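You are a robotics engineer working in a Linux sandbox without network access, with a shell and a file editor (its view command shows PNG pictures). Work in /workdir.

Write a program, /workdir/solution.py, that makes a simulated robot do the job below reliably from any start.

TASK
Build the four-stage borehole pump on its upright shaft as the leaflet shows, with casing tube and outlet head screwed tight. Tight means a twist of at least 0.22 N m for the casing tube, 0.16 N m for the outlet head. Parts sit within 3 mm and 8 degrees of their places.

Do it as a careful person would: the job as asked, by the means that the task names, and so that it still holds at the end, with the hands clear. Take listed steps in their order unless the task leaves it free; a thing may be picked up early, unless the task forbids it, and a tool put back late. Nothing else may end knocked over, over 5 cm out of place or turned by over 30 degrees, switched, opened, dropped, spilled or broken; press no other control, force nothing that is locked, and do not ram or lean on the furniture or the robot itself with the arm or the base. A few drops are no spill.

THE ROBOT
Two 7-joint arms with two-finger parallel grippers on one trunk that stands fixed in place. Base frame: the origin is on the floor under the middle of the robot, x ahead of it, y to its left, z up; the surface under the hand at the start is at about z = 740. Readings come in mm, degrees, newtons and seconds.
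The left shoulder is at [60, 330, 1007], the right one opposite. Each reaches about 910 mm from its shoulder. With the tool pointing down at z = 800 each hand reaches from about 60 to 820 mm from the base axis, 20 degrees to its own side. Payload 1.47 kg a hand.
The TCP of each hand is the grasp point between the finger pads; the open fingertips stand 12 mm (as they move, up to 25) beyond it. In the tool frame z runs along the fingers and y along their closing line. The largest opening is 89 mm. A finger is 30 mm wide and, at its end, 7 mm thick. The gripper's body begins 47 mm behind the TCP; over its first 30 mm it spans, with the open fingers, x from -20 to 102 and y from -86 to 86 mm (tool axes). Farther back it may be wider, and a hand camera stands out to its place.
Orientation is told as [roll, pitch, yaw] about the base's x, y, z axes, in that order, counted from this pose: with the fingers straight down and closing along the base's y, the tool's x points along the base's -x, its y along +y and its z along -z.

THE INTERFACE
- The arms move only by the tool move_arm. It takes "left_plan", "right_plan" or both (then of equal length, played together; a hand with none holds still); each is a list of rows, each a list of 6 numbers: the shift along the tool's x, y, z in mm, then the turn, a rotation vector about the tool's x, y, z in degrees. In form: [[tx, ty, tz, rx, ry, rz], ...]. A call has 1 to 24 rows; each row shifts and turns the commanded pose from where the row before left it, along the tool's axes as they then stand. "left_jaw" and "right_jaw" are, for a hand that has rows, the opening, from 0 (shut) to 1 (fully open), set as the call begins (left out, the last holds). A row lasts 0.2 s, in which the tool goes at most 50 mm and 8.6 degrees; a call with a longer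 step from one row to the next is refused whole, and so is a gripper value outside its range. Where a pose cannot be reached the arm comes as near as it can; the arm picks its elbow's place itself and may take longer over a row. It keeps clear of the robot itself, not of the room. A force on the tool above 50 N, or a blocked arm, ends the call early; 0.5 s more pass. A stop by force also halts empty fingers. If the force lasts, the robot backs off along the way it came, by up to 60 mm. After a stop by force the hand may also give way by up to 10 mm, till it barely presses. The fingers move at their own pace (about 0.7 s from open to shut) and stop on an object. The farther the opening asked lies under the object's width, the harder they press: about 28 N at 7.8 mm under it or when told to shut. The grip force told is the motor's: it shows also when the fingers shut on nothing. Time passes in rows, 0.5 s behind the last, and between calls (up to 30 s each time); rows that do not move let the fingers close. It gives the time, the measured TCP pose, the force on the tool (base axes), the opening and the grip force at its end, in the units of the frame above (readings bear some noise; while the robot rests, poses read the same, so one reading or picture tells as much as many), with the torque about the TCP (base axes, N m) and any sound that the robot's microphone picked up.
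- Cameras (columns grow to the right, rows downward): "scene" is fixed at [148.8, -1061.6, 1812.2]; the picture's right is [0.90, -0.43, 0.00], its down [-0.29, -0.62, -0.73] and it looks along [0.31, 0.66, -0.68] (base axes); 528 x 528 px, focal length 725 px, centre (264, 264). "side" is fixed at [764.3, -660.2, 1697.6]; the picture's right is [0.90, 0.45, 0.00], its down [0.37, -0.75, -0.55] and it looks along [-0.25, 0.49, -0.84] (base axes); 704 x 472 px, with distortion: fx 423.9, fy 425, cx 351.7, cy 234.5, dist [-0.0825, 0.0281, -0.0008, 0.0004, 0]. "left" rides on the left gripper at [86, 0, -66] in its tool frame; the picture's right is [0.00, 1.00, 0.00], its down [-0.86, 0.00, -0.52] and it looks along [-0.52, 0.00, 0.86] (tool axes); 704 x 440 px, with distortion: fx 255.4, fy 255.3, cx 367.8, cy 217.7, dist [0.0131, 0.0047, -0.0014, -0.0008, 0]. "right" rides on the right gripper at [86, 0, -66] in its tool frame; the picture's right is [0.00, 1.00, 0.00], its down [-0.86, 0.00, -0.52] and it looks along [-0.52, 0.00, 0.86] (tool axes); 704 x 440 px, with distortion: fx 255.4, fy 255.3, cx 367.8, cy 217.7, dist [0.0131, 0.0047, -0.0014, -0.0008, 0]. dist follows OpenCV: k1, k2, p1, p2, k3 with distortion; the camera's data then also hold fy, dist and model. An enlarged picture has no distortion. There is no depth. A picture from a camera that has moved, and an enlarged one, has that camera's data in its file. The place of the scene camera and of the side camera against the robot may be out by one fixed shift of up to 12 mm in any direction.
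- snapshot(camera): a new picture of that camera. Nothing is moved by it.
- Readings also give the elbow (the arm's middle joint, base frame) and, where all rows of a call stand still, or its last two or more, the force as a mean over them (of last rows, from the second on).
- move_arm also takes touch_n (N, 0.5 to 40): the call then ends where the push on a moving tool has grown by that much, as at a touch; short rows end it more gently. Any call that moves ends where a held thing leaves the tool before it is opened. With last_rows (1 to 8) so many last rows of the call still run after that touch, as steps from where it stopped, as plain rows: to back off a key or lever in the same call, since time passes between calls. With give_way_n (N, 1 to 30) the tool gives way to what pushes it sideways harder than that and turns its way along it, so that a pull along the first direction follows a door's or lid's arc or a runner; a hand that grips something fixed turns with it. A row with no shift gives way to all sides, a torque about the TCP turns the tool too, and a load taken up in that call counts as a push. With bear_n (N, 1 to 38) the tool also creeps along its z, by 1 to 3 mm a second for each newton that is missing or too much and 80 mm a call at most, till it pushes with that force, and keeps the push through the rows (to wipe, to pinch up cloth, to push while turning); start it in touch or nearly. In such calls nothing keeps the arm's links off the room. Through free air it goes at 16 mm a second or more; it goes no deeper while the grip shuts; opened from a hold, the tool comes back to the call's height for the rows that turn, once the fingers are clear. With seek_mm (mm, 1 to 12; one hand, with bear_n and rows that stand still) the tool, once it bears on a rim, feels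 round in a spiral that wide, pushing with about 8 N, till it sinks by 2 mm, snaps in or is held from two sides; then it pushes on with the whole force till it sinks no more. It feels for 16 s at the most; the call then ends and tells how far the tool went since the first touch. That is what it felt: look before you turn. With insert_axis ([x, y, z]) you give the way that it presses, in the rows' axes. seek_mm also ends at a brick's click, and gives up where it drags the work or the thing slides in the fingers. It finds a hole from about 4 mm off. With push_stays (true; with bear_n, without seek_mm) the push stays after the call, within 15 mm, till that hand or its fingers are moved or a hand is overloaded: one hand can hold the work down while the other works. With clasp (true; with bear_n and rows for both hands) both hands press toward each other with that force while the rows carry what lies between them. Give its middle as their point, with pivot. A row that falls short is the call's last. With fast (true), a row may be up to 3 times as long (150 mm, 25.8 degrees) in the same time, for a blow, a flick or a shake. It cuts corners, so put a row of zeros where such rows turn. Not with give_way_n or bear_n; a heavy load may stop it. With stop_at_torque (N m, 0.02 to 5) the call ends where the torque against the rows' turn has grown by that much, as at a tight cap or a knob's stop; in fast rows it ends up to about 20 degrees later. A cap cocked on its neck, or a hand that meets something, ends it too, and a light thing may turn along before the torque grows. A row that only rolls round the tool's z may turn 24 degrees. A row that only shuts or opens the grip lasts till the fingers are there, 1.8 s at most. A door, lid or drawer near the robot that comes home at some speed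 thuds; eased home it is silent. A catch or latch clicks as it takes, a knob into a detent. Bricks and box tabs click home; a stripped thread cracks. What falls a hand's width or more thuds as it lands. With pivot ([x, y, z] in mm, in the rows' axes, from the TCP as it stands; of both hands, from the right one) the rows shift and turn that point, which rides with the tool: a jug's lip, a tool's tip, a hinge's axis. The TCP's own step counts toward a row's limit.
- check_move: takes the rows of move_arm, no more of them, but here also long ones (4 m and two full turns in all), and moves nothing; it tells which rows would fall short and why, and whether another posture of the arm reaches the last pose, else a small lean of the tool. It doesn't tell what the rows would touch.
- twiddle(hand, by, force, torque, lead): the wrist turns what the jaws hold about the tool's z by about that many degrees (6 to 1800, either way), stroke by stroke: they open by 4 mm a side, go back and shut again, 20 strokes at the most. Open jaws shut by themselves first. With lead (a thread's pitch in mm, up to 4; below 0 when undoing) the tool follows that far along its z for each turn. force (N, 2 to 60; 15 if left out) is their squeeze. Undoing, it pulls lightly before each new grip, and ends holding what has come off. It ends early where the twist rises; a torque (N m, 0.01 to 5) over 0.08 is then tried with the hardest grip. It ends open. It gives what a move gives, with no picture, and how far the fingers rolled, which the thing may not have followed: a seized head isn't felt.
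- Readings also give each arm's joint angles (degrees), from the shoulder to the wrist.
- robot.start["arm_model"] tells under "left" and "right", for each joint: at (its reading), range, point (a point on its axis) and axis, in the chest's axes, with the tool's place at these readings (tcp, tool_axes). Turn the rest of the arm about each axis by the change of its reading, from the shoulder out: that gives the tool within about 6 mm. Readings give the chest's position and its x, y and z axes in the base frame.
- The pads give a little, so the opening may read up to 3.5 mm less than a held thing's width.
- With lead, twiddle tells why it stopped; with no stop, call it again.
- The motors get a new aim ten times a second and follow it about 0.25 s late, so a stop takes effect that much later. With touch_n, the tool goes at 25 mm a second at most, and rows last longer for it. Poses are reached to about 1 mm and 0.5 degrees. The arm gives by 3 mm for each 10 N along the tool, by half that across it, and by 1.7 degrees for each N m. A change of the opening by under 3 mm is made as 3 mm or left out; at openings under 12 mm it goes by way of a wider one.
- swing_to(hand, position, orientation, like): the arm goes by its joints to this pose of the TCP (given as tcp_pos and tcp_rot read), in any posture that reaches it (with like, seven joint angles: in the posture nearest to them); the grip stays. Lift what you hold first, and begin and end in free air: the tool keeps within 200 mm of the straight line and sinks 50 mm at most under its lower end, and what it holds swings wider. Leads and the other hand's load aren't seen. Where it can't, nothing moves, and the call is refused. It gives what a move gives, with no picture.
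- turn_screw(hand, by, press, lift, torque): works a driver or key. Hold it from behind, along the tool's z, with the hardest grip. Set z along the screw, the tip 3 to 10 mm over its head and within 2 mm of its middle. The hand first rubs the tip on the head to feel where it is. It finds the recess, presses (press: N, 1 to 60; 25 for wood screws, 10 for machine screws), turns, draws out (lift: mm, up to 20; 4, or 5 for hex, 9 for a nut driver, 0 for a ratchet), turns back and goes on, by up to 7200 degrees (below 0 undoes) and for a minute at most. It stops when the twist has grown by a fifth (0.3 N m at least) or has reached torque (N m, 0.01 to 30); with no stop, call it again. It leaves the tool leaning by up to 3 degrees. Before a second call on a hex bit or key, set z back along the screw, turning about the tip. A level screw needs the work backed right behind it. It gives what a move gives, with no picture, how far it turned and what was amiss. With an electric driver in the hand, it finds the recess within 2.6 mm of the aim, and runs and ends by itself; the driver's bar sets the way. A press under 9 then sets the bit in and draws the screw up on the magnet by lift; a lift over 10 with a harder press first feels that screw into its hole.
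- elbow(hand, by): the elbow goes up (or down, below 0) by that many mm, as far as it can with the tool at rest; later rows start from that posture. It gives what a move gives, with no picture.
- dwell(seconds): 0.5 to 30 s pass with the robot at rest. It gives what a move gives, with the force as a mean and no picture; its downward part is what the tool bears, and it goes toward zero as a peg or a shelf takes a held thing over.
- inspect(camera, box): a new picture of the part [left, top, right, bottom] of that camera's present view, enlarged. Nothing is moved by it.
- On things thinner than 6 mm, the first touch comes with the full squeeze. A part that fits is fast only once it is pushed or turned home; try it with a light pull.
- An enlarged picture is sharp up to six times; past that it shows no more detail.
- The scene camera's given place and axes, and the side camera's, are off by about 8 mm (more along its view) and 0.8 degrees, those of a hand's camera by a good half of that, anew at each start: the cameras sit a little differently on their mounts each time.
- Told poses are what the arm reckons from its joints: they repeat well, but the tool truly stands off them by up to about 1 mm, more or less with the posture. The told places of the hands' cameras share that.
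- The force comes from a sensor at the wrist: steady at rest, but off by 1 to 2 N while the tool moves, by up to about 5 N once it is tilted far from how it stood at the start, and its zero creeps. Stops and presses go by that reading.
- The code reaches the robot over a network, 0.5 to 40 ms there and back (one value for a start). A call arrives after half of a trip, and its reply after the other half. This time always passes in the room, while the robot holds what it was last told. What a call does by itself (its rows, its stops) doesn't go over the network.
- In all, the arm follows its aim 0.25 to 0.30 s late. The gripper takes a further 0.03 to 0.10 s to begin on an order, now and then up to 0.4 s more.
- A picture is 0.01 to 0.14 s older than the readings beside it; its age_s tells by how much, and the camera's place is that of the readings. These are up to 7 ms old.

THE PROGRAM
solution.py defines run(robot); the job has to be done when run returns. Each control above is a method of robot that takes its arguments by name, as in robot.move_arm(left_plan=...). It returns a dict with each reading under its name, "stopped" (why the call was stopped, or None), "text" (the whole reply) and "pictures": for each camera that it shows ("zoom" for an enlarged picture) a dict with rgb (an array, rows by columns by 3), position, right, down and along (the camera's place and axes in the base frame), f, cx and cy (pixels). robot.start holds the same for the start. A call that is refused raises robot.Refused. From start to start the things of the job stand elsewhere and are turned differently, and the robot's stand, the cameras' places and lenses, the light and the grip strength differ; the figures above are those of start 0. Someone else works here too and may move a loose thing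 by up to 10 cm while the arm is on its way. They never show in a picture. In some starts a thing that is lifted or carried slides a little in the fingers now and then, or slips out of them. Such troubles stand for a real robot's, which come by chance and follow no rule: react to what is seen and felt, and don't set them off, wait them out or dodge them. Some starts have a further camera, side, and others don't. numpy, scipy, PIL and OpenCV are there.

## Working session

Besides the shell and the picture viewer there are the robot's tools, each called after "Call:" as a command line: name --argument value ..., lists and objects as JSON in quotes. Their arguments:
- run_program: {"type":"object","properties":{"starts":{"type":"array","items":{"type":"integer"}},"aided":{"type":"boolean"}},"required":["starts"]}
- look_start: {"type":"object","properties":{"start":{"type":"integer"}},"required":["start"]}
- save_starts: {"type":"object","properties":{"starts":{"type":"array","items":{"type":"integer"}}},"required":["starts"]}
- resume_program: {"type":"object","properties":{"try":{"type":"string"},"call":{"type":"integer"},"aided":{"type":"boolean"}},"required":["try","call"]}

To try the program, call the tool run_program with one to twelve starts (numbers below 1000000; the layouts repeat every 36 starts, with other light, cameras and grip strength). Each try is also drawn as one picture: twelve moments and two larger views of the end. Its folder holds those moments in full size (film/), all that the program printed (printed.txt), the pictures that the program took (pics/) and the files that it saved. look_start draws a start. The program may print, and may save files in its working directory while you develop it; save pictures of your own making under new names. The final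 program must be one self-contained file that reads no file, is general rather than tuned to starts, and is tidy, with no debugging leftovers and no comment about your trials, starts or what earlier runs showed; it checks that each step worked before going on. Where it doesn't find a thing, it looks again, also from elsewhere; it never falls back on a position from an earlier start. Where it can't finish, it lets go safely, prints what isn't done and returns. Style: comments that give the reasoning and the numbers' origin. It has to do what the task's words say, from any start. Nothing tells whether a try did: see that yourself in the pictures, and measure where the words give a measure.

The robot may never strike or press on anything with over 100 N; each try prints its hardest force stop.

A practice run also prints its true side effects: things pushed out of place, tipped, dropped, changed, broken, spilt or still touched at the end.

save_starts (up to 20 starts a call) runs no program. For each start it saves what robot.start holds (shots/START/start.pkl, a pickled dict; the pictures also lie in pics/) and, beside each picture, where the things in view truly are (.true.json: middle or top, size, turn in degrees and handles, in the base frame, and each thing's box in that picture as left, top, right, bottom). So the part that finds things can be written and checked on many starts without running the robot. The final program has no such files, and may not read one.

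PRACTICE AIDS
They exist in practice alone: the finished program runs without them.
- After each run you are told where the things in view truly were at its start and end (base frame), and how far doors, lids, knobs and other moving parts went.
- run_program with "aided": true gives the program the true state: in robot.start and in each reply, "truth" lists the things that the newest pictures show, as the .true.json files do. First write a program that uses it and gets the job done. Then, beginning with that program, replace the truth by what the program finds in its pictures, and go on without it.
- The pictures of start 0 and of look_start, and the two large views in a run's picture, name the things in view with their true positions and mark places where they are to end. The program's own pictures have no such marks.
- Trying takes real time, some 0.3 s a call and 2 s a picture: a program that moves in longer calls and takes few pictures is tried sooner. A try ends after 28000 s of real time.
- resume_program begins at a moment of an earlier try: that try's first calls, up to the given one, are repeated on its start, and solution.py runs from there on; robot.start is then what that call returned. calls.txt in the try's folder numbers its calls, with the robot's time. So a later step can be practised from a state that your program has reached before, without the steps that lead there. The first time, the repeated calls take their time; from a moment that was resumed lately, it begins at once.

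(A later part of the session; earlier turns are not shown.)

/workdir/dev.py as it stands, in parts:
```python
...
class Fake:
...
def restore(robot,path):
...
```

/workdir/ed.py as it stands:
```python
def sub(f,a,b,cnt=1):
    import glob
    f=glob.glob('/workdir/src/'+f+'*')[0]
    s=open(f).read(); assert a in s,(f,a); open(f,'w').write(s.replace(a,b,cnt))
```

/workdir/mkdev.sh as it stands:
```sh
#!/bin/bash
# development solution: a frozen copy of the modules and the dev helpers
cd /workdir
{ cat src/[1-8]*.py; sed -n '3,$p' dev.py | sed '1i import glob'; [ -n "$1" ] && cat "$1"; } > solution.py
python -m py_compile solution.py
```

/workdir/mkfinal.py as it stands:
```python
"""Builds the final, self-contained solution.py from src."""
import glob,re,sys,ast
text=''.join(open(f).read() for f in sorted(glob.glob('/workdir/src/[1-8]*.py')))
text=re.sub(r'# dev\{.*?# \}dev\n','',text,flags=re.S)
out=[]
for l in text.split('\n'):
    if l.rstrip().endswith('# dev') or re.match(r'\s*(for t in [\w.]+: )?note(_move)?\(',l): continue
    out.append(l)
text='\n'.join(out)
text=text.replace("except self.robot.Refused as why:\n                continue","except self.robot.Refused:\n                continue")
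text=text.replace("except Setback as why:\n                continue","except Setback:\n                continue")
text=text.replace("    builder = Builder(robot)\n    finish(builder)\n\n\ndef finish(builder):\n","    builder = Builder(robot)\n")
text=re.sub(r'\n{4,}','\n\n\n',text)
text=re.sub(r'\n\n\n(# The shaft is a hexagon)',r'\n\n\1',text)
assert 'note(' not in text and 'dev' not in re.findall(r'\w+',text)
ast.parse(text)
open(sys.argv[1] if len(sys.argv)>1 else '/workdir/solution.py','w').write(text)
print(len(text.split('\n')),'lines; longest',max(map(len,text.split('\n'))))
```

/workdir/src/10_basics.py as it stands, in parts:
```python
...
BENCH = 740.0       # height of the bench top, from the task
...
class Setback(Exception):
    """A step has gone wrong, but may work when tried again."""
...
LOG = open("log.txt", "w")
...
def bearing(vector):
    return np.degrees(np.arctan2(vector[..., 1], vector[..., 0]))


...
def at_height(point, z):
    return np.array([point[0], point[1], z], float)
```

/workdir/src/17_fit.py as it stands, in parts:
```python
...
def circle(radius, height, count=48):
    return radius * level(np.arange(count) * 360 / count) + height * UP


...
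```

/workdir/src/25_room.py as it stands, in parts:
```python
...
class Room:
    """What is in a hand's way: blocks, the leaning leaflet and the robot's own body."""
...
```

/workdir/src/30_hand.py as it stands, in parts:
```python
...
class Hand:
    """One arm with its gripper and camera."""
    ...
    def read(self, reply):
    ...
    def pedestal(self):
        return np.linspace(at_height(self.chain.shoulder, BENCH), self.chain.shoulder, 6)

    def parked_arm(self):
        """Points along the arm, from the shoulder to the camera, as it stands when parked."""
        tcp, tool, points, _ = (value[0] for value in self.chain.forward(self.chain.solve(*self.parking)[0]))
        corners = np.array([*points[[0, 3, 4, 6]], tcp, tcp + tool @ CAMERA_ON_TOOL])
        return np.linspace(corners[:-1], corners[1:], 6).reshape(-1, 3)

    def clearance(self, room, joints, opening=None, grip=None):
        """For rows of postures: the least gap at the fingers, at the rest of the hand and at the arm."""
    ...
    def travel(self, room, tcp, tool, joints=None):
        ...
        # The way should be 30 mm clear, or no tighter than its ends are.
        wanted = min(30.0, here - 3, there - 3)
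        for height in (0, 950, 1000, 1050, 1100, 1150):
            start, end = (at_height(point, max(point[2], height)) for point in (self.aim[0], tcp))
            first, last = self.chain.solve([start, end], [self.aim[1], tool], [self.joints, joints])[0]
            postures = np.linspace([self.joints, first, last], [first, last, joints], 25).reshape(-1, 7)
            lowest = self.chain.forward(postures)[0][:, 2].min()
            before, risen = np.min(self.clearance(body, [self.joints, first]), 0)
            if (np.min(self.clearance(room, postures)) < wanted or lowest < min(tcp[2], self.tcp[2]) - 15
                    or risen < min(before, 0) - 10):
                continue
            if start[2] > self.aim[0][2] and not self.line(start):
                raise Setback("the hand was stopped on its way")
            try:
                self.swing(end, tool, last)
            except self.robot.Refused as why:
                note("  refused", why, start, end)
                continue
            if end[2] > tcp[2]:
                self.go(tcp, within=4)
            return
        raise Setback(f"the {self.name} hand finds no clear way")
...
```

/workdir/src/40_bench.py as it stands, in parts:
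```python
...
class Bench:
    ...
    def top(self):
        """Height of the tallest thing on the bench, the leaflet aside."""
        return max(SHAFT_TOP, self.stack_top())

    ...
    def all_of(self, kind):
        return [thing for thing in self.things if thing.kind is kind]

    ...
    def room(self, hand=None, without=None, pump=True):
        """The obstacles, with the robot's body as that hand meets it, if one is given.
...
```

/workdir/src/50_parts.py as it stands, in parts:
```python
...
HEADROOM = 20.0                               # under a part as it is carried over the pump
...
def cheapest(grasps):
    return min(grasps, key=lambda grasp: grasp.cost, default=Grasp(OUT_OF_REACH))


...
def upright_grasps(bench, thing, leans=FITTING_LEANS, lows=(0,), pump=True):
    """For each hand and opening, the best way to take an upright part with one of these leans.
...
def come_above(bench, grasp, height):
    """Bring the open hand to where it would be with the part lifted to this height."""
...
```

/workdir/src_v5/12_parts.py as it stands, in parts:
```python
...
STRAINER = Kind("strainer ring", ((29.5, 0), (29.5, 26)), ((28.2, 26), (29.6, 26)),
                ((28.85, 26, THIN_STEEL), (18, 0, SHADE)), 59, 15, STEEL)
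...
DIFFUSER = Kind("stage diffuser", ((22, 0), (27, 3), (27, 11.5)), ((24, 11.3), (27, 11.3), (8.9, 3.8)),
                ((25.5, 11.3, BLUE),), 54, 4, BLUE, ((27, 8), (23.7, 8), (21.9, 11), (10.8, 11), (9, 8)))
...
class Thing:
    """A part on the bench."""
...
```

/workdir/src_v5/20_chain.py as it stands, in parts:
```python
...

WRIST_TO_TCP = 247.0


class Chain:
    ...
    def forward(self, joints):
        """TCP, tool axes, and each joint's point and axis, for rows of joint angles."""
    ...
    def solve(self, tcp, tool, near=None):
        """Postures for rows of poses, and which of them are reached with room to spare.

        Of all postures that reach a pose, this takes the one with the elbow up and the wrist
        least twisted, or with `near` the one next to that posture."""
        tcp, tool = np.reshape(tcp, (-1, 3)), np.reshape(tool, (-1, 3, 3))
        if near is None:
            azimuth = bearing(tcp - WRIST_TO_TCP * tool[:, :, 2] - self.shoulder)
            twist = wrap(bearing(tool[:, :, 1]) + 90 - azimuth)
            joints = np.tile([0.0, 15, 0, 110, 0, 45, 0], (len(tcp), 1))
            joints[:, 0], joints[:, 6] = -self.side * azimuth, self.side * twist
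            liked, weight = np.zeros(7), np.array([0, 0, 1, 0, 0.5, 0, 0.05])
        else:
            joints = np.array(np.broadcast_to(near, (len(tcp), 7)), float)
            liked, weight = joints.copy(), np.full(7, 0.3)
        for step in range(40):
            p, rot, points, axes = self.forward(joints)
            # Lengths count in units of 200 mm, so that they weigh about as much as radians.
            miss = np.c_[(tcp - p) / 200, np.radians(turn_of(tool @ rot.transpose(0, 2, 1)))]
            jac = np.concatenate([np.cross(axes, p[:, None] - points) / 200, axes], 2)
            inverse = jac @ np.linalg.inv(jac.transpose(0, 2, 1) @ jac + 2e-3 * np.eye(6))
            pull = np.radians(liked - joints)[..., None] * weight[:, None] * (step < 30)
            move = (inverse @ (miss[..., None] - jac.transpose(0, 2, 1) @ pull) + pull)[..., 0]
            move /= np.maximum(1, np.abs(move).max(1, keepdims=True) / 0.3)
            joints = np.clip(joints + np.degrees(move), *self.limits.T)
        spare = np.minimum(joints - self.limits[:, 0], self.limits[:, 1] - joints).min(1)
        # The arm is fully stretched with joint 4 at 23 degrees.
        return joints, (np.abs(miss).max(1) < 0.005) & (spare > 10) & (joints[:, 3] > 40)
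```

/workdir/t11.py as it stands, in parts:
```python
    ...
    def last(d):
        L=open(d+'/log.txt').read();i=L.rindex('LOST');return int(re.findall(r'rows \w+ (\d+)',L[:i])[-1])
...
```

Call:
run_program --starts '[53,44,39,51,43,85]'

```text
start 53: the program ran to its end; ended at 918 s after 525 calls; force stops 0; side effects: none; picture: runs/063_start53/film.png
truly, at the start (base frame, mm): strainer ring middle [690.0, 18.0, 753.0], turned -179.0 degrees; thrust spacer middle [639.0, -111.0, 746.0], turned -20.0 degrees; stage cup middle [505.0, 234.0, 748.0], turned 128.0 degrees; stage impeller middle [329.0, -116.0, 750.0], turned 162.0 degrees; stage diffuser middle [695.0, -243.0, 746.0], turned 140.0 degrees; stage cup middle [378.0, 54.0, 748.0], turned 133.0 degrees; stage impeller middle [731.0, 227.0, 750.0], turned -160.0 degrees; stage diffuser middle [835.0, -186.0, 746.0], turned 169.0 degrees; stage cup middle [409.0, 184.0, 748.0], turned -103.0 degrees; stage impeller middle [464.0, -241.0, 750.0], turned 103.0 degrees; stage diffuser middle [783.0, -357.0, 746.0], turned 108.0 degrees; stage cup middle [413.0, 366.0, 748.0], turned -158.0 degrees; stage impeller middle [714.0, -55.0, 750.0], turned 167.0 degrees; stage diffuser middle [718.0, -144.0, 746.0], turned -150.0 degrees; bearing sleeve middle [553.0, 354.0, 745.0], turned 150.0 degrees; bearing spider middle [701.0, 388.0, 749.0], turned 97.0 degrees
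truly, at the end (base frame, mm): strainer ring middle [566.0, 40.0, 775.0], turned -160.0 degrees; thrust spacer middle [565.0, 40.0, 794.0], turned -9.0 degrees; stage cup middle [566.0, 40.0, 805.0], turned 108.0 degrees; stage impeller middle [565.0, 40.0, 877.0], turned -150.0 degrees; stage diffuser middle [565.0, 40.0, 882.0], turned 179.0 degrees; stage cup middle [566.0, 40.0, 849.0], turned 133.0 degrees; stage impeller middle [565.0, 40.0, 855.0], turned 150.0 degrees; stage diffuser middle [566.0, 40.0, 816.0], turned -151.0 degrees; stage cup middle [566.0, 40.0, 827.0], turned -113.0 degrees; stage impeller middle [565.0, 40.0, 833.0], turned 90.0 degrees; stage diffuser middle [565.0, 40.0, 838.0], turned 157.0 degrees; stage cup middle [565.0, 40.0, 871.0], turned -159.0 degrees; stage impeller middle [565.0, 40.0, 811.0], turned 151.0 degrees; stage diffuser middle [566.0, 40.0, 860.0], turned -121.0 degrees; bearing sleeve middle [565.0, 40.0, 893.0], turned 135.0 degrees; bearing spider middle [565.0, 40.0, 894.0], turned 46.0 degrees
fit the stage diffuser: the arm does not reach
fit the outlet head: it slipped out of the fingers
The pump is built; casing tube and outlet head are tight.

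start 44: the program ran to its end; ended at 1237 s after 543 calls; force stops 0; side effects: none; picture: runs/063_start44/film.png
truly, at the start (base frame, mm): strainer ring middle [592.0, 240.0, 753.0], turned 65.0 degrees; thrust spacer middle [794.0, 196.0, 746.0], turned 171.0 degrees; stage cup middle [446.0, 186.0, 748.0], turned -66.0 degrees; stage impeller middle [770.0, -57.0, 750.0], turned -68.0 degrees; stage diffuser middle [503.0, -225.0, 746.0], turned 25.0 degrees; stage cup middle [701.0, 181.0, 748.0], turned 96.0 degrees; stage impeller middle [478.0, -77.0, 750.0], turned -179.0 degrees; stage diffuser middle [596.0, -273.0, 746.0], turned -110.0 degrees; stage cup middle [730.0, 84.0, 748.0], turned -9.0 degrees; stage impeller middle [661.0, -374.0, 750.0], turned -176.0 degrees; stage diffuser middle [714.0, -218.0, 746.0], turned -121.0 degrees; stage cup middle [673.0, -19.0, 748.0], turned 92.0 degrees; stage impeller middle [766.0, -419.0, 750.0], turned -131.0 degrees; stage diffuser middle [487.0, -361.0, 746.0], turned 52.0 degrees; bearing sleeve middle [788.0, 113.0, 745.0], turned 19.0 degrees; bearing spider middle [403.0, 86.0, 749.0], turned 108.0 degrees
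truly, at the end (base frame, mm): strainer ring middle [566.0, -10.0, 775.0], turned 35.0 degrees; thrust spacer middle [565.0, -10.0, 794.0], turned 159.0 degrees; stage cup middle [565.0, -10.0, 871.0], turned -70.0 degrees; stage impeller middle [565.0, -10.0, 811.0], turned -30.0 degrees; stage diffuser middle [565.0, -11.0, 838.0], turned 46.0 degrees; stage cup middle [565.0, -11.0, 827.0], turned 67.0 degrees; stage impeller middle [565.0, -10.0, 877.0], turned -148.0 degrees; stage diffuser middle [565.0, -10.0, 816.0], turned -69.0 degrees; stage cup middle [565.0, -10.0, 805.0], turned 0.0 degrees; stage impeller middle [565.0, -10.0, 855.0], turned -150.0 degrees; stage diffuser middle [565.0, -11.0, 860.0], turned -87.0 degrees; stage cup middle [565.0, -10.0, 849.0], turned 94.0 degrees; stage impeller middle [565.0, -10.0, 833.0], turned -90.0 degrees; stage diffuser middle [565.0, -11.0, 882.0], turned 81.0 degrees; bearing sleeve middle [565.0, -10.0, 893.0], turned 6.0 degrees; bearing spider middle [565.0, -11.0, 894.0], turned 129.0 degrees
fit the thrust spacer: it is not where it was
The head finds no thread, so the tube is upside down
The pump is built; casing tube and outlet head are tight.

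start 39: the program ran to its end; ended at 1308 s after 564 calls; force stops 0; side effects: none; picture: runs/063_start39/film.png
truly, at the start (base frame, mm): strainer ring middle [351.0, 223.0, 753.0], turned -139.0 degrees; thrust spacer middle [496.0, 77.0, 746.0], turned -161.0 degrees; stage cup middle [765.0, 254.0, 748.0], turned 66.0 degrees; stage impeller middle [480.0, -34.0, 750.0], turned 76.0 degrees; stage diffuser middle [529.0, -113.0, 746.0], turned 26.0 degrees; stage cup middle [534.0, 435.0, 748.0], turned 6.0 degrees; stage impeller middle [870.0, -147.0, 750.0], turned 151.0 degrees; stage diffuser middle [382.0, -206.0, 746.0], turned -86.0 degrees; stage cup middle [429.0, 107.0, 748.0], turned 34.0 degrees; stage impeller middle [320.0, 17.0, 750.0], turned 147.0 degrees; stage diffuser middle [596.0, -3.0, 746.0], turned -131.0 degrees; stage cup middle [641.0, 245.0, 748.0], turned -52.0 degrees; stage impeller middle [401.0, 1.0, 750.0], turned 52.0 degrees; stage diffuser middle [817.0, -257.0, 746.0], turned 136.0 degrees; bearing sleeve middle [737.0, 155.0, 745.0], turned -37.0 degrees; bearing spider middle [667.0, 104.0, 749.0], turned -68.0 degrees
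truly, at the end (base frame, mm): strainer ring middle [565.0, 91.0, 775.0], turned -159.0 degrees; thrust spacer middle [565.0, 90.0, 794.0], turned 180.0 degrees; stage cup middle [565.0, 90.0, 805.0], turned 67.0 degrees; stage impeller middle [565.0, 90.0, 811.0], turned 90.0 degrees; stage diffuser middle [565.0, 90.0, 838.0], turned 39.0 degrees; stage cup middle [565.0, 90.0, 871.0], turned 23.0 degrees; stage impeller middle [565.0, 90.0, 833.0], turned -149.0 degrees; stage diffuser middle [564.0, 90.0, 860.0], turned -37.0 degrees; stage cup middle [565.0, 90.0, 849.0], turned 29.0 degrees; stage impeller middle [565.0, 90.0, 877.0], turned 154.0 degrees; stage diffuser middle [565.0, 90.0, 882.0], turned 23.0 degrees; stage cup middle [565.0, 90.0, 827.0], turned -81.0 degrees; stage impeller middle [565.0, 90.0, 855.0], turned 33.0 degrees; stage diffuser middle [565.0, 90.0, 816.0], turned 157.0 degrees; bearing sleeve middle [565.0, 90.0, 893.0], turned 0.0 degrees; bearing spider middle [565.0, 90.0, 894.0], turned 143.0 degrees
fit the strainer ring: the arm does not reach
The head finds no thread, so the tube is upside down
The pump is built; casing tube and outlet head are tight.

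start 51: the program ran to its end; ended at 1154 s after 508 calls; force stops 0; side effects: none; picture: runs/063_start51/film.png
truly, at the start (base frame, mm): strainer ring middle [763.0, -9.0, 753.0], turned 35.0 degrees; thrust spacer middle [502.0, -243.0, 746.0], turned 31.0 degrees; stage cup middle [510.0, 153.0, 748.0], turned -168.0 degrees; stage impeller middle [388.0, 19.0, 750.0], turned -33.0 degrees; stage diffuser middle [756.0, -104.0, 746.0], turned -153.0 degrees; stage cup middle [442.0, -94.0, 748.0], turned -25.0 degrees; stage impeller middle [741.0, -225.0, 750.0], turned -120.0 degrees; stage diffuser middle [640.0, -247.0, 746.0], turned 125.0 degrees; stage cup middle [696.0, 109.0, 748.0], turned -160.0 degrees; stage impeller middle [323.0, -212.0, 750.0], turned -22.0 degrees; stage diffuser middle [532.0, -509.0, 746.0], turned 97.0 degrees; stage cup middle [556.0, 229.0, 748.0], turned 94.0 degrees; stage impeller middle [402.0, -321.0, 750.0], turned 45.0 degrees; stage diffuser middle [572.0, -383.0, 746.0], turned 69.0 degrees; bearing sleeve middle [787.0, 154.0, 745.0], turned -168.0 degrees; bearing spider middle [598.0, 43.0, 749.0], turned 55.0 degrees
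truly, at the end (base frame, mm): strainer ring middle [566.0, -110.0, 775.0], turned 36.0 degrees; thrust spacer middle [565.0, -111.0, 794.0], turned 41.0 degrees; stage cup middle [565.0, -111.0, 849.0], turned 173.0 degrees; stage impeller middle [565.0, -110.0, 877.0], turned -90.0 degrees; stage diffuser middle [566.0, -110.0, 816.0], turned -144.0 degrees; stage cup middle [565.0, -110.0, 871.0], turned -15.0 degrees; stage impeller middle [565.0, -110.0, 833.0], turned -90.0 degrees; stage diffuser middle [565.0, -110.0, 838.0], turned 145.0 degrees; stage cup middle [565.0, -110.0, 805.0], turned 180.0 degrees; stage impeller middle [565.0, -110.0, 855.0], turned 31.0 degrees; stage diffuser middle [565.0, -110.0, 881.0], turned 127.0 degrees; stage cup middle [565.0, -110.0, 827.0], turned 64.0 degrees; stage impeller middle [565.0, -110.0, 811.0], turned 89.0 degrees; stage diffuser middle [565.0, -110.0, 860.0], turned 100.0 degrees; bearing sleeve middle [565.0, -110.0, 893.0], turned 161.0 degrees; bearing spider middle [565.0, -110.0, 894.0], turned 56.0 degrees
The head finds no thread, so the tube is upside down
The pump is built; casing tube and outlet head are tight.

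start 43: the program ran to its end; ended at 1251 s after 514 calls; force stops 0; side effects: none; picture: runs/063_start43/film.png
truly, at the start (base frame, mm): strainer ring middle [747.0, 45.0, 753.0], turned 17.0 degrees; thrust spacer middle [496.0, 146.0, 746.0], turned 154.0 degrees; stage cup middle [583.0, 192.0, 748.0], turned -61.0 degrees; stage impeller middle [766.0, -381.0, 750.0], turned -140.0 degrees; stage diffuser middle [340.0, -277.0, 746.0], turned 53.0 degrees; stage cup middle [356.0, 101.0, 748.0], turned -4.0 degrees; stage impeller middle [400.0, -20.0, 750.0], turned 97.0 degrees; stage diffuser middle [599.0, -443.0, 746.0], turned 25.0 degrees; stage cup middle [706.0, 289.0, 748.0], turned 23.0 degrees; stage impeller middle [497.0, -172.0, 750.0], turned 81.0 degrees; stage diffuser middle [648.0, 77.0, 746.0], turned 87.0 degrees; stage cup middle [479.0, 315.0, 748.0], turned -61.0 degrees; stage impeller middle [387.0, -148.0, 750.0], turned 63.0 degrees; stage diffuser middle [661.0, -57.0, 746.0], turned 26.0 degrees; bearing sleeve middle [459.0, -25.0, 745.0], turned 155.0 degrees; bearing spider middle [688.0, 164.0, 749.0], turned 115.0 degrees
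truly, at the end (base frame, mm): strainer ring middle [566.0, -10.0, 775.0], turned 36.0 degrees; thrust spacer middle [566.0, -10.0, 794.0], turned 144.0 degrees; stage cup middle [565.0, -10.0, 827.0], turned -79.0 degrees; stage impeller middle [565.0, -10.0, 811.0], turned -91.0 degrees; stage diffuser middle [565.0, -10.0, 816.0], turned 84.0 degrees; stage cup middle [565.0, -10.0, 871.0], turned -25.0 degrees; stage impeller middle [565.0, -10.0, 877.0], turned 152.0 degrees; stage diffuser middle [565.0, -10.0, 860.0], turned 50.0 degrees; stage cup middle [565.0, -9.0, 849.0], turned -12.0 degrees; stage impeller middle [565.0, -10.0, 833.0], turned 91.0 degrees; stage diffuser middle [565.0, -10.0, 838.0], turned 80.0 degrees; stage cup middle [565.0, -10.0, 805.0], turned -101.0 degrees; stage impeller middle [565.0, -10.0, 855.0], turned 93.0 degrees; stage diffuser middle [565.0, -10.0, 882.0], turned 35.0 degrees; bearing sleeve middle [565.0, -10.0, 893.0], turned 156.0 degrees; bearing spider middle [565.0, -10.0, 894.0], turned 155.0 degrees
The head finds no thread, so the tube is upside down
The pump is built; casing tube and outlet head are tight.

start 85: the program ran to its end; ended at 840 s after 470 calls; force stops 0; side effects: none; picture: runs/063_start85/film.png
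truly, at the start (base frame, mm): strainer ring middle [748.0, -56.0, 753.0], turned -5.0 degrees; thrust spacer middle [680.0, -47.0, 746.0], turned -158.0 degrees; stage cup middle [420.0, 31.0, 748.0], turned -55.0 degrees; stage impeller middle [703.0, 210.0, 750.0], turned 68.0 degrees; stage diffuser middle [665.0, -196.0, 746.0], turned -85.0 degrees; stage cup middle [572.0, -123.0, 748.0], turned -155.0 degrees; stage impeller middle [762.0, -133.0, 750.0], turned -4.0 degrees; stage diffuser middle [422.0, -151.0, 746.0], turned 51.0 degrees; stage cup middle [508.0, 331.0, 748.0], turned -82.0 degrees; stage impeller middle [592.0, -242.0, 750.0], turned -7.0 degrees; stage diffuser middle [775.0, -206.0, 746.0], turned -63.0 degrees; stage cup middle [602.0, 292.0, 748.0], turned 84.0 degrees; stage impeller middle [680.0, -296.0, 750.0], turned 107.0 degrees; stage diffuser middle [811.0, -308.0, 746.0], turned 129.0 degrees; bearing sleeve middle [639.0, -27.0, 745.0], turned 40.0 degrees; bearing spider middle [498.0, 248.0, 749.0], turned 159.0 degrees
truly, at the end (base frame, mm): strainer ring middle [566.0, -10.0, 775.0], turned -24.0 degrees; thrust spacer middle [565.0, -10.0, 794.0], turned -168.0 degrees; stage cup middle [565.0, -11.0, 849.0], turned -76.0 degrees; stage impeller middle [565.0, -10.0, 855.0], turned 30.0 degrees; stage diffuser middle [565.0, -10.0, 860.0], turned -65.0 degrees; stage cup middle [565.0, -10.0, 827.0], turned -145.0 degrees; stage impeller middle [565.0, -10.0, 811.0], turned -30.0 degrees; stage diffuser middle [565.0, -10.0, 882.0], turned 50.0 degrees; stage cup middle [565.0, -10.0, 805.0], turned -82.0 degrees; stage impeller middle [565.0, -10.0, 833.0], turned 30.0 degrees; stage diffuser middle [565.0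, -11.0, 838.0], turned -54.0 degrees; stage cup middle [565.0, -10.0, 871.0], turned 43.0 degrees; stage impeller middle [565.0, -10.0, 877.0], turned 149.0 degrees; stage diffuser middle [565.0, -10.0, 816.0], turned 139.0 degrees; bearing sleeve middle [565.0, -10.0, 893.0], turned 32.0 degrees; bearing spider middle [565.0, -10.0, 894.0], turned 128.0 degrees
fit the stage impeller: it is not where it was
The pump is built; casing tube and outlet head are tight.
```

```bash
cd /workdir; cat sm.sh; for s in 53 39; do grep -n -B9 "SETBACK.*does not reach" runs/063_start$s/log.txt | cut -c1-230; echo; done; grep -h "SCREWED" runs/063*/log.txt | cut -c1-130
```

```text
#!/bin/bash
# summary of a run: setbacks, and grasps that were not plain
awk '/^TAKE/{if ($0 !~ /\[0.0, 0.0, 1.0\]/ || $NF>15) print; next} /^(NUDGE|INJECT|LOST|SETBACK|REJECT|SET DOWN|SCREWED)|pressed|NEW/{print} /^MAP/{if ($NF!="[]") print "MAP missing", substr($0,index($0,")) ")+3)}' $1/log.txt | sed -e 's/-0\.0\([], ]\)/0\1/g; s/\.[0-9][0-9]*\([], ]\)/&/g; s/, 740\.0\]/]/g; s/\.0\([],]\)/\1/g; s/heading/h/; s/the twist.*//' | cut -c1-${2:-130}
279-  rows left 190 311.6 2 {'touch_n': 6.0} tcp [706.7, -145.8, 830.7] err [-1.04, -0.01, 60.24] j [-151, -116, -35, 57, 174, 91, 59] F [-0.3, -0.3, 0.9] w 70.0  
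280-  picture left [714.25, -144.93, 751.3] 37
281-  located [0.44, -0.05, 0.0] 0.84 True
282-  rows left 192 312.5 1 {} tcp [707.5, -145.5, 830.4] err [-0.69, 0.34, 59.94] j [-151, -116, -34, 56, 174, 91, 59] F [-0.2, -0.6, 1.0] w 70.0  
283-  rows left 193 313.4 2 {} tcp [707.4, -145.7, 830.8] err [-0.79, 0.14, 60.34] j [-151, -116, -34, 56, 174, 91, 59] F [-0.1, -0.4, 0.7] w 70.0  
284-  rows left 194 314.2 2 {} tcp [707.9, -146.4, 820.0] err [-0.29, -0.56, 49.54] j [-152, -116, -37, 55, 175, 90, 60] F [-0.5, -0.6, 0.7] w 70.0  
285-  rows left 195 315.2 2 {} tcp [707.8, -146.4, 819.7] err [-0.39, -0.56, 49.24] j [-152, -116, -37, 55, 175, 90, 60] F [-0.3, -0.6, 0.8] w 70.0  
286-  rows left 196 315.9 2 {} tcp [708.7, -148.4, 807.3] err [0.51, -2.56, 36.84] j [-151, -116, -37, 53, 175, 88, 61] F [-0.3, -0.5, 0.7] w 70.0  
287-  rows left 197 316.9 2 {} tcp [708.7, -148.1, 806.8] err [0.51, -2.26, 36.34] j [-151, -116, -37, 52, 175, 88, 61] F [-0.1, -0.1, 1.1] w 70.0  
288:SETBACK fit the stage diffuser the arm does not reach

56-  rows right 39 74.8 3 {'touch_n': 6.0} tcp [344.1, 223.7, 861.7] err [-0.04, -0.22, 80.88] j [91, 32, -20, 102, -47, 45, 109] F [0.1, 0.0, 0.4] w 74.8  
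57-  picture right [350.08, 223.92, 766.0] 39.5
58-  located [-0.35, 0.05, 0.0] 0.91 True
59-  rows right 41 75.6 1 {} tcp [344.1, 223.7, 861.7] err [0.31, -0.27, 80.88] j [91, 32, -20, 102, -47, 45, 109] F [0.1, 0.0, 0.3] w 74.8  
60-  rows right 42 76.6 2 {} tcp [344.1, 223.7, 861.7] err [0.31, -0.27, 80.88] j [91, 32, -20, 102, -47, 45, 109] F [0.0, 0.1, 0.3] w 74.8  
61-  rows right 43 77.4 3 {} tcp [344.1, 223.8, 861.7] err [0.31, -0.17, 80.88] j [91, 32, -20, 102, -47, 45, 109] F [0.1, -0.1, 0.3] w 74.8  
62-  rows right 44 78.4 2 {} tcp [344.1, 223.7, 861.7] err [0.31, -0.27, 80.88] j [91, 32, -20, 102, -47, 45, 109] F [0.0, 0.0, 0.4] w 74.8  
63-  rows right 45 79.1 3 {} tcp [344.1, 223.7, 861.7] err [0.31, -0.27, 80.88] j [91, 32, -20, 102, -47, 45, 109] F [0.1, 0.0, 0.4] w 74.8  
64-  rows right 46 80.1 2 {} tcp [344.1, 223.7, 861.7] err [0.31, -0.27, 80.88] j [91, 32, -20, 102, -47, 45, 109] F [0.1, 0.0, 0.5] w 74.8  
65:SETBACK fit the strainer ring the arm does not reach

SCREWED casing tube 1018.0 the twist at the wrist rose to the torque asked for
SCREWED casing tube 2160.0 None
SCREWED casing tube 1072.0 the twist at the wrist rose to the torque asked for
SCREWED outlet head 1062.0 the twist at the wrist rose to the torque asked for
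SCREWED casing tube 1018.0 the twist at the wrist rose to the torque asked for
SCREWED casing tube 2160.0 None
SCREWED casing tube 1018.0 the twist at the wrist rose to the torque asked for
SCREWED outlet head 1072.0 the twist at the wrist rose to the torque asked for
SCREWED casing tube 1019.0 the twist at the wrist rose to the torque asked for
SCREWED casing tube 1780.0 it has come off its thread and is still held
SCREWED casing tube 1019.0 the twist at the wrist rose to the torque asked for
SCREWED outlet head 1020.0 the twist at the wrist rose to the torque asked for
SCREWED casing tube 1072.0 the twist at the wrist rose to the torque asked for
SCREWED casing tube 1420.0 it has come off its thread and is still held
SCREWED casing tube 1018.0 the twist at the wrist rose to the torque asked for
SCREWED outlet head 1063.0 the twist at the wrist rose to the torque asked for
SCREWED casing tube 1041.0 the twist at the wrist rose to the torque asked for
SCREWED outlet head 1031.0 the twist at the wrist rose to the torque asked for
SCREWED casing tube 1020.0 the twist at the wrist rose to the torque asked for
SCREWED outlet head 1020.0 the twist at the wrist rose to the torque asked for
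```

View /workdir/runs/063_start53/film.png

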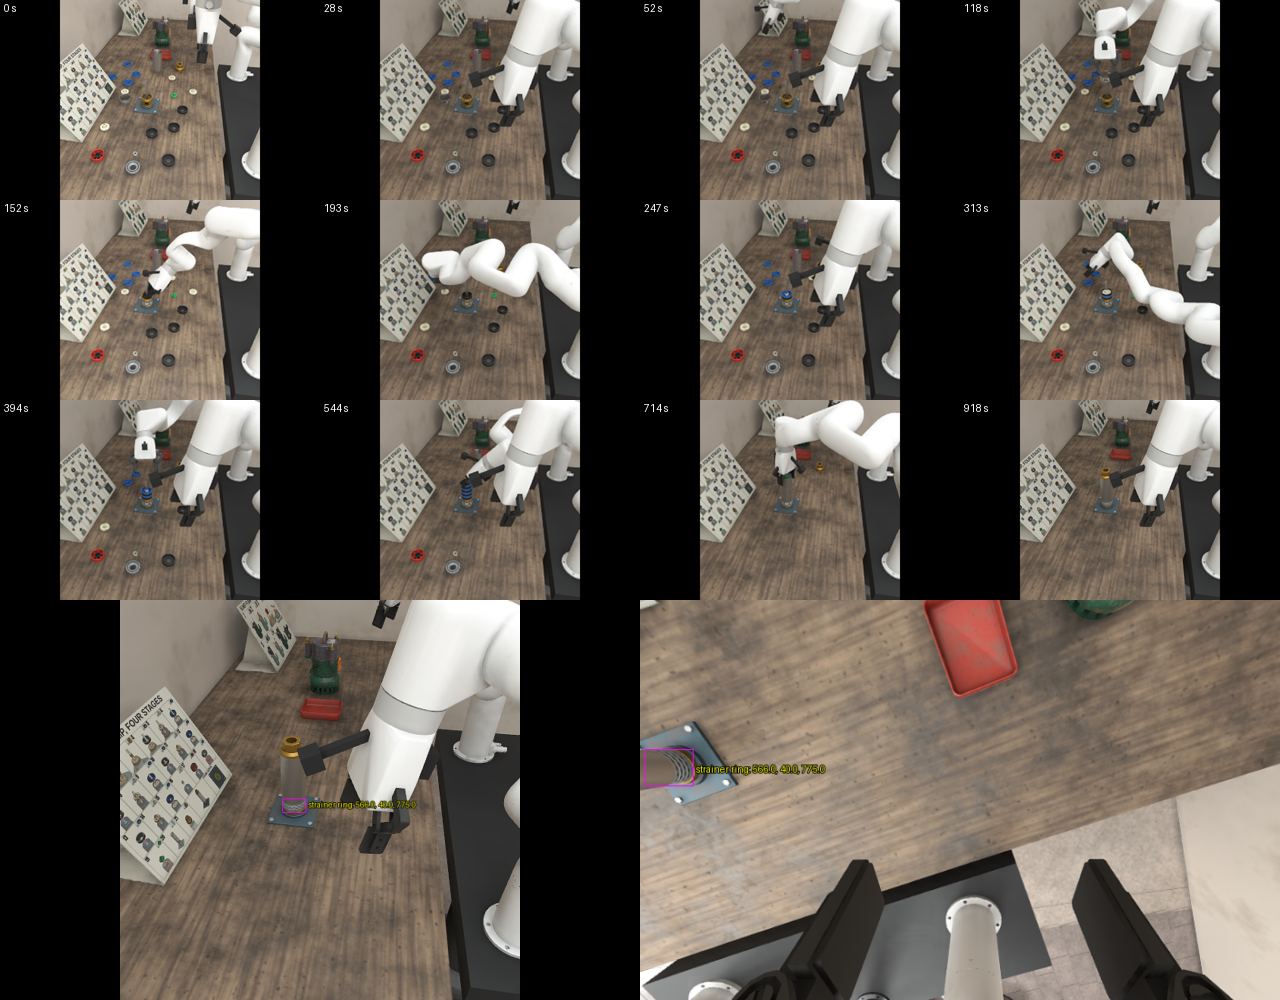

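```bash
cd /workdir; sed -n '272,279p' runs/063_start53/log.txt | cut -c1-230; echo; sed -n '48,56p' runs/063_start39/log.txt | cut -c1-230; echo; echo swings off their posture; grep -H "^  swing" runs/05[1-48]*/log.txt runs/06[23]*/log.txt | awk '$6>20' | cut -c1-190 | sed 's/err \[[^]]*\]//' | head -50;  grep -H "^  swing" runs/05[1-48]*/log.txt runs/06[23]*/log.txt | wc -l
```

```text
  swing left 185 307.4 187.17 tcp [709.7, -142.5, 1049.4] err [-1.08, 2.18, -0.6] j [-139, -83, -22, 24, 168, 92, 49] F [-0.2, -0.1, 0.9] w 88.9  
  rows left 186 308.8 3 {} tcp [708.9, -142.9, 946.3] err [-1.88, 1.78, -1.16] j [-139, -108, -10, 52, 156, 95, 46] F [-0.3, -0.2, 0.5] w 88.9  
  picture left [717.29, -143.82, 751.3] 43
  faces 0.91 0.55
  located [-3.04, -1.11, 0.0] 0.91 True
  picture left [714.25, -144.93, 751.3] 110
  rows left 189 310.5 3 {'left_jaw': 0.7882882882882883} tcp [705.7, -144.3, 844.5] err [-2.04, 1.49, -0.96] j [-151, -116, -35, 58, 174, 93, 59] F [-0.3, -0.9, 0.2] w 70.0  
  rows left 190 311.6 2 {'touch_n': 6.0} tcp [706.7, -145.8, 830.7] err [-1.04, -0.01, 60.24] j [-151, -116, -35, 57, 174, 91, 59] F [-0.3, -0.3, 0.9] w 70.0  

  located [0.96, 2.59, 0.0] 0.97 True
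  picture right [350.08, 223.92, 766.0] 110
  rows right 33 69.5 3 {'right_jaw': 0.8445945945945946} tcp [344.0, 223.5, 861.6] err [-0.14, -0.42, 5.78] j [91, 32, -21, 102, -47, 45, 109] F [0.2, -0.1, 0.2] w 74.8  
  rows right 34 70.5 2 {} tcp [344.1, 223.8, 861.8] err [-0.04, -0.12, 5.98] j [91, 32, -20, 102, -47, 45, 109] F [0.1, 0.0, 0.4] w 74.8  
  rows right 35 71.3 1 {'right_jaw': 0.8445945945945946} tcp [344.1, 223.7, 861.7] err [-0.04, -0.22, 5.88] j [91, 32, -20, 102, -47, 45, 109] F [0.1, 0.0, 0.4] w 74.8  
  rows right 36 72.2 2 {} tcp [344.1, 223.7, 861.7] err [-0.04, -0.22, 5.88] j [91, 32, -20, 102, -47, 45, 109] F [0.0, 0.0, 0.3] w 74.8  
  rows right 37 73.0 1 {'right_jaw': 0.8445945945945946} tcp [344.1, 223.7, 861.7] err [-0.04, -0.22, 5.88] j [91, 32, -20, 102, -47, 45, 109] F [0.1, 0.1, 0.4] w 74.8  
  rows right 38 74.0 2 {} tcp [344.1, 223.7, 861.7] err [-0.04, -0.22, 5.88] j [91, 32, -20, 102, -47, 45, 109] F [0.2, 0.1, 0.4] w 74.8  
  rows right 39 74.8 3 {'touch_n': 6.0} tcp [344.1, 223.7, 861.7] err [-0.04, -0.22, 80.88] j [91, 32, -20, 102, -47, 45, 109] F [0.1, 0.0, 0.4] w 74.8  

swings off their posture
runs/058_start0/log.txt:  swing right 355 537.5 27.45 tcp [539.5, -463.2, 999.4]  j [-12, 1, -16, 115, 33, 64, -98] F [0.6, -0.8, 1.7] w 88.8  
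runs/063_start53/log.txt:  swing left 185 307.4 187.17 tcp [709.7, -142.5, 1049.4]  j [-139, -83, -22, 24, 168, 92, 49] F [-0.2, -0.1, 0.9] w 88.9  
4614
```

```bash
cd /workdir; sed -n '44,48p' runs/063_start39/log.txt | cut -c1-230; grep -h "^  swing" runs/05[1-48]*/log.txt runs/06[23]*/log.txt | sed 's/.* j \[//; s/\].*//' | awk -F', ' '{print int($4/5)*5}' | sort -n | uniq -c | head -8; cat > t16.py <<'E'
exec(open("dev.py").read())
b=restore(Fake(3),'runs/063_start39/ck_1fi_*.pkl');B=b.bench
h=B.hands[0];j=np.array([[91,32,-20,102,-47,45,109.]])
tcp,tool,P,A=h.chain.forward(j);print(tcp,tool[0],P[0],sep='\n')
print(h.clearance(Room([],body=B.room(h).body),j,75))
for nm,body in (('own',h.pedestal()),('other ped',B.hands[1].pedestal()),('parked',B.hands[1].parked_arm())): print(nm,h.clearance(Room([],body=body),j,75))
print(B.hands[1].parked_arm()[::3])
E
python t16.py; grep -c "does not reach" runs/05[1-48]*/log.txt runs/06[23]*/log.txt | grep -v ":0"
```

```text
TAKE strainer ring [349.12, 221.33, 740.0] [0.0, 0.0, 1.0] right heading 0.0 lean 44.0 75 1.26
  swing left 29 64.8 0.45 tcp [379.5, 450.1, 1100.1] err [-0.5, 0.1, 0.1] j [-20, -39, 0, 133, 0, 71, 0] F [-1.3, 0.8, 1.0] w 88.8  
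  swing right 30 68.0 1.91 tcp [342.7, 221.5, 957.8] err [-0.47, 0.17, -0.02] j [92, 24, -20, 99, -44, 54, 100] F [0.2, 0.1, 0.3] w 88.8  
  picture right [349.12, 221.33, 766.0] 45.5
  located [0.96, 2.59, 0.0] 0.97 True
      2 20
      3 35
      9 40
     21 45
     46 50
     57 55
     48 60
     56 65
[[341.83 225.3  863.07]]
[[ 0.73 -0.    0.69]
 [-0.01 -1.    0.01]
 [ 0.69 -0.01 -0.73]]
[[  60.1  -329.9  1006.9 ]
 [  60.1  -329.9  1006.9 ]
 [  57.38 -174.61 1255.37]
 [  74.59 -132.46 1229.2 ]
 [ 189.71  151.76 1058.3 ]
 [ 189.71  151.76 1058.3 ]
 [ 238.76  224.48  971.78]]
(array([179.]), array([20.52]), array([74.38]))
own (array([480.71]), array([131.08]), array([142.68]))
other ped (array([179.]), array([20.52]), array([74.38]))
parked (array([192.88]), array([20.52]), array([74.38]))
[[  60.1   330.1  1006.9 ]
 [ 343.6   436.78 1244.71]
 [  -8.84  304.43 1278.04]
 [ 392.4   454.51 1117.2 ]
 [ 288.25  416.12 1289.13]
 [ -20.29  300.01 1163.48]
 [ 365.44  444.71 1157.88]
 [ 186.3   377.86 1308.57]
 [ 429.61  468.06 1168.81]
 [ 343.6   436.78 1244.71]]
runs/053_start3/log.txt:1
runs/054_start8/log.txt:1
runs/062_start38/log.txt:4
runs/063_start39/log.txt:1
runs/063_start53/log.txt:1
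```

```bash
cd /workdir; python - <<'E'
from ed import sub
sub('30','''        return np.linspace(at_height(self.chain.shoulder, BENCH), self.chain.shoulder, 6)
''','''        """Points along the arm's pedestal, and round its shoulder, which is some 20 mm thicker."""
        shoulder = self.chain.shoulder
        return np.vstack([np.linspace(at_height(shoulder, BENCH), shoulder, 6), shoulder + circle(22, 0, 8)])
''')
sub('30','''            if (np.min(self.clearance(room, postures)) < wanted or lowest < min(tcp[2], self.tcp[2]) - 15
                    or risen < min(before, 0) - 10):
                continue
''','''            if (np.min(self.clearance(room, postures)) < wanted or lowest < min(tcp[2], self.tcp[2]) - 15
                    or risen < min(before, 0) - 10):
                continue
            if last[3] < STRETCHED + 7:
                break                         # the robot would get there in some other posture
''')
sub('20','''        # The arm is fully stretched with joint 4 at 23 degrees.
        return joints, (np.abs(miss).max(1) < 0.005) & (spare > 10) & (joints[:, 3] > 40)
''','''        return joints, (np.abs(miss).max(1) < 0.005) & (spare > 10) & (joints[:, 3] > STRETCHED + 17)
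''')
sub('20','''WRIST_TO_TCP = 247.0
''','''WRIST_TO_TCP = 247.0
STRETCHED = 23.0        # joint 4 when the arm is at its longest
''')
E
grep -h -B3 "^  swing" runs/05[1-48]*/log.txt runs/06[23]*/log.txt | grep -B3 "swing.* j \[[-0-9]*, [-0-9]*, [-0-9]*, 2[0-9]," | cut -c1-200; sed -n '264,272p' runs/063_start53/log.txt | cut -c1-200; grep -c "no clear way" runs/05[1-48]*/log.txt runs/06[23]*/log.txt | grep -v ":0"
```

```text
CHECKPOINT 7fi 183
TAKE stage diffuser [717.29, -143.82, 740.0] [0.0, 0.0, 1.0] left heading 7.5 lean 44.0 70 0.63
  rows left 184 299.2 3 {} tcp [573.7, 51.2, 1048.9] err [-0.18, -0.39, -1.1] j [-2, 35, 23, 66, 29, 95, -108] F [1.3, -0.1, -0.9] w 88.9  
  swing left 185 307.4 187.17 tcp [709.7, -142.5, 1049.4] err [-1.08, 2.18, -0.6] j [-139, -83, -22, 24, 168, 92, 49] F [-0.2, -0.1, 0.9] w 88.9  
--
CHECKPOINT 10fi 283
TAKE stage diffuser [717.17, -143.82, 740.0] [0.0, 0.0, 1.0] left heading 7.5 lean 44.0 70 0.63
  rows left 284 449.8 3 {} tcp [571.3, 53.6, 1050.4] err [-0.8, 0.26, 0.4] j [-14, 30, 36, 78, 26, 84, -102] F [1.4, -0.5, -0.9] w 88.9  
  swing left 285 453.6 8.86 tcp [709.5, -143.4, 1049.8] err [-1.16, 1.28, -0.2] j [49, 66, -28, 20, -8, 67, 52] F [0.3, -0.5, 0.9] w 88.9  
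  rows left 180 294.3 1 {'left_jaw': 0.27815315315315314} tcp [569.1, 45.1, 862.5] err [-0.1, 0.0, -0.2] j [0, 42, 20, 84, 29, 74, -122] F [1.2, -0.1, -1.2] w 25.3  
  rows left 181 295.6 3 {} tcp [568.7, 44.3, 956.7] err [-0.5, -0.8, 0.23] j [-1, 36, 21, 79, 29, 84, -115] F [1.1, -0.3, -1.0] w 25.3  
  rows left 182 296.9 1 {'left_jaw': 1.0} tcp [573.4, 50.4, 956.4] err [-0.48, -1.19, -0.07] j [-2, 36, 21, 78, 29, 84, -116] F [1.0, -0.2, -1.1] w 88.9  
  picture left [562.35, 38.49, 843.0] 33.5
  placed [0.41, 0.44, 0.0] 0.68
CHECKPOINT 7fi 183
TAKE stage diffuser [717.29, -143.82, 740.0] [0.0, 0.0, 1.0] left heading 7.5 lean 44.0 70 0.63
  rows left 184 299.2 3 {} tcp [573.7, 51.2, 1048.9] err [-0.18, -0.39, -1.1] j [-2, 35, 23, 66, 29, 95, -108] F [1.3, -0.1, -0.9] w 88.9  
  swing left 185 307.4 187.17 tcp [709.7, -142.5, 1049.4] err [-1.08, 2.18, -0.6] j [-139, -83, -22, 24, 168, 92, 49] F [-0.2, -0.1, 0.9] w 88.9  
runs/062_start38/log.txt:1
```

```bash
cd /workdir; python - <<'E'
from ed import sub
sub('30','''            if last[3] < STRETCHED + 7:
                break                         # the robot would get there in some other posture
''','')
sub('30','''        for height in (0, 950, 1000, 1050, 1100, 1150):
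            start, end = (at_height(point, max(point[2], height)) for point in (self.aim[0], tcp))
            first, last = self.chain.solve([start, end], [self.aim[1], tool], [self.joints, joints])[0]
''','''        end, last = tcp, joints
        for height in (0, 950, 1000, 1050, 1100, 1150):
            start, higher = (at_height(point, max(point[2], height)) for point in (self.aim[0], tcp))
            first, posture = self.chain.solve([start, higher], [self.aim[1], tool], [self.joints, joints])[0]
            # At the very edge of its reach, the robot would take some quite other posture.
            if posture[3] > STRETCHED + 10:
                end, last = higher, posture
''')
E
cat > t16.py <<'E'
exec(open("dev.py").read())
import sys;LOG=sys.stdout
b=restore(Fake(17),'runs/063_start53/ck_7fi_*.pkl');B=b.bench
h=B.hands[1]
def line(s,p,*a,**k): print('line',p);return True
def swing(s,*a): print('swing',a[0],a[2]);raise Setback('x')
Hand.line=line;Hand.swing=swing
g=cheapest(g for t in B.all_of(DIFFUSER) for g in upright_grasps(B,t));print(g.hand.name,g.thing.foot,g.cost)
try: come_above(B,g,B.top()+HEADROOM)
except Setback as e: print(e)
b=restore(Fake(3),'runs/063_start39/ck_0fi_*.pkl');b=restore(Fake(3),'runs/063_start39/ck_1fi_*.pkl');B=b.bench;B.stack=[]
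t=Thing(STRAINER,np.array([349.12, 221.33, 740.0]));B.things.append(t);B.tried=[]
for g in upright_grasps(B,t): print(g.hand.name,g.cost,g.joints,bearing(g.tool[:,1])+90)
E
python t16.py; for s in 44 85 53; do grep -B14 "SETBACK" runs/063_start$s/log.txt | grep -v "^  rows\|^  swing\|picture" | cut -c1-170; done
```

```text
left [ 717.29 -143.82  740.  ] 0.6330398428793396
line [ 573.88   51.59 1050.  ]
swing [ 710.78 -144.68 1000.  ] [ 50.24  56.83 -16.63  42.55 -23.95  54.96  61.25]
x
right 1.269242324825285 [  32.12   42.79   22.47   99.93   46.43   40.51 -116.02] 127.5
right 3.6025756581586172 [  32.12   42.79   22.47   99.93   46.43   40.51 -116.02] 127.5
left 4.057045283049914 [ 48.57  12.71  -4.93 141.56 -38.49  61.42 155.74] 82.5
left 6.390378616383246 [ 48.57  12.71  -4.93 141.56 -38.49  61.42 155.74] 82.5
  placed [0.63, 0.0, 0.0] 0.97
CHECKPOINT 1fi 46
TAKE thrust spacer [792.65, 194.67, 740.0] [0.0, 0.0, 1.0] left heading 45.0 lean 44.0 32.5 0.57
  located [0.67, 0.22, 0.0] 0.96 True
  located [-3.51, 1.38, 0.0] 0.02 False
SETBACK fit the thrust spacer it is not where it was
  placed [-1.0, 1.11, 0.0] 0.84
CHECKPOINT 3fi 81
TAKE stage impeller [591.86, -242.0, 740.0] [0.0, 0.0, 1.0] left heading 0.0 lean 44.0 32.5 0.38
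  located [1.48, 0.15, 0.0] 0.88 True
  located [-4.1, 5.14, 0.0] 0.04 False
SETBACK fit the stage impeller it is not where it was
  faces 0.91 0.55
  located [-3.04, -1.11, 0.0] 0.91 True
  located [0.44, -0.05, 0.0] 0.84 True
SETBACK fit the stage diffuser the arm does not reach
--
  faces 0.85 0.55
  located [0.07, 0.0, 0.0] 0.85 True
  located [-0.1, -0.1, 0.0] 0.75 True
  shut 41.6
  carry 90.0 2.07
  EVENT 767.6 [465.8, -168.5, 998.5] stopped in row 6 (right hand): the held thing left the tool; the commanded pose is now the measured one ['heard: thud']
LOST right [465.8, -168.5, 998.5] 0.0
SETBACK fit the outlet head it slipped out of the fingers
```

```bash
cd /workdir; python mkfinal.py final_v5.py; ./mkdev.sh
```

```text
1805 lines; longest 120
```

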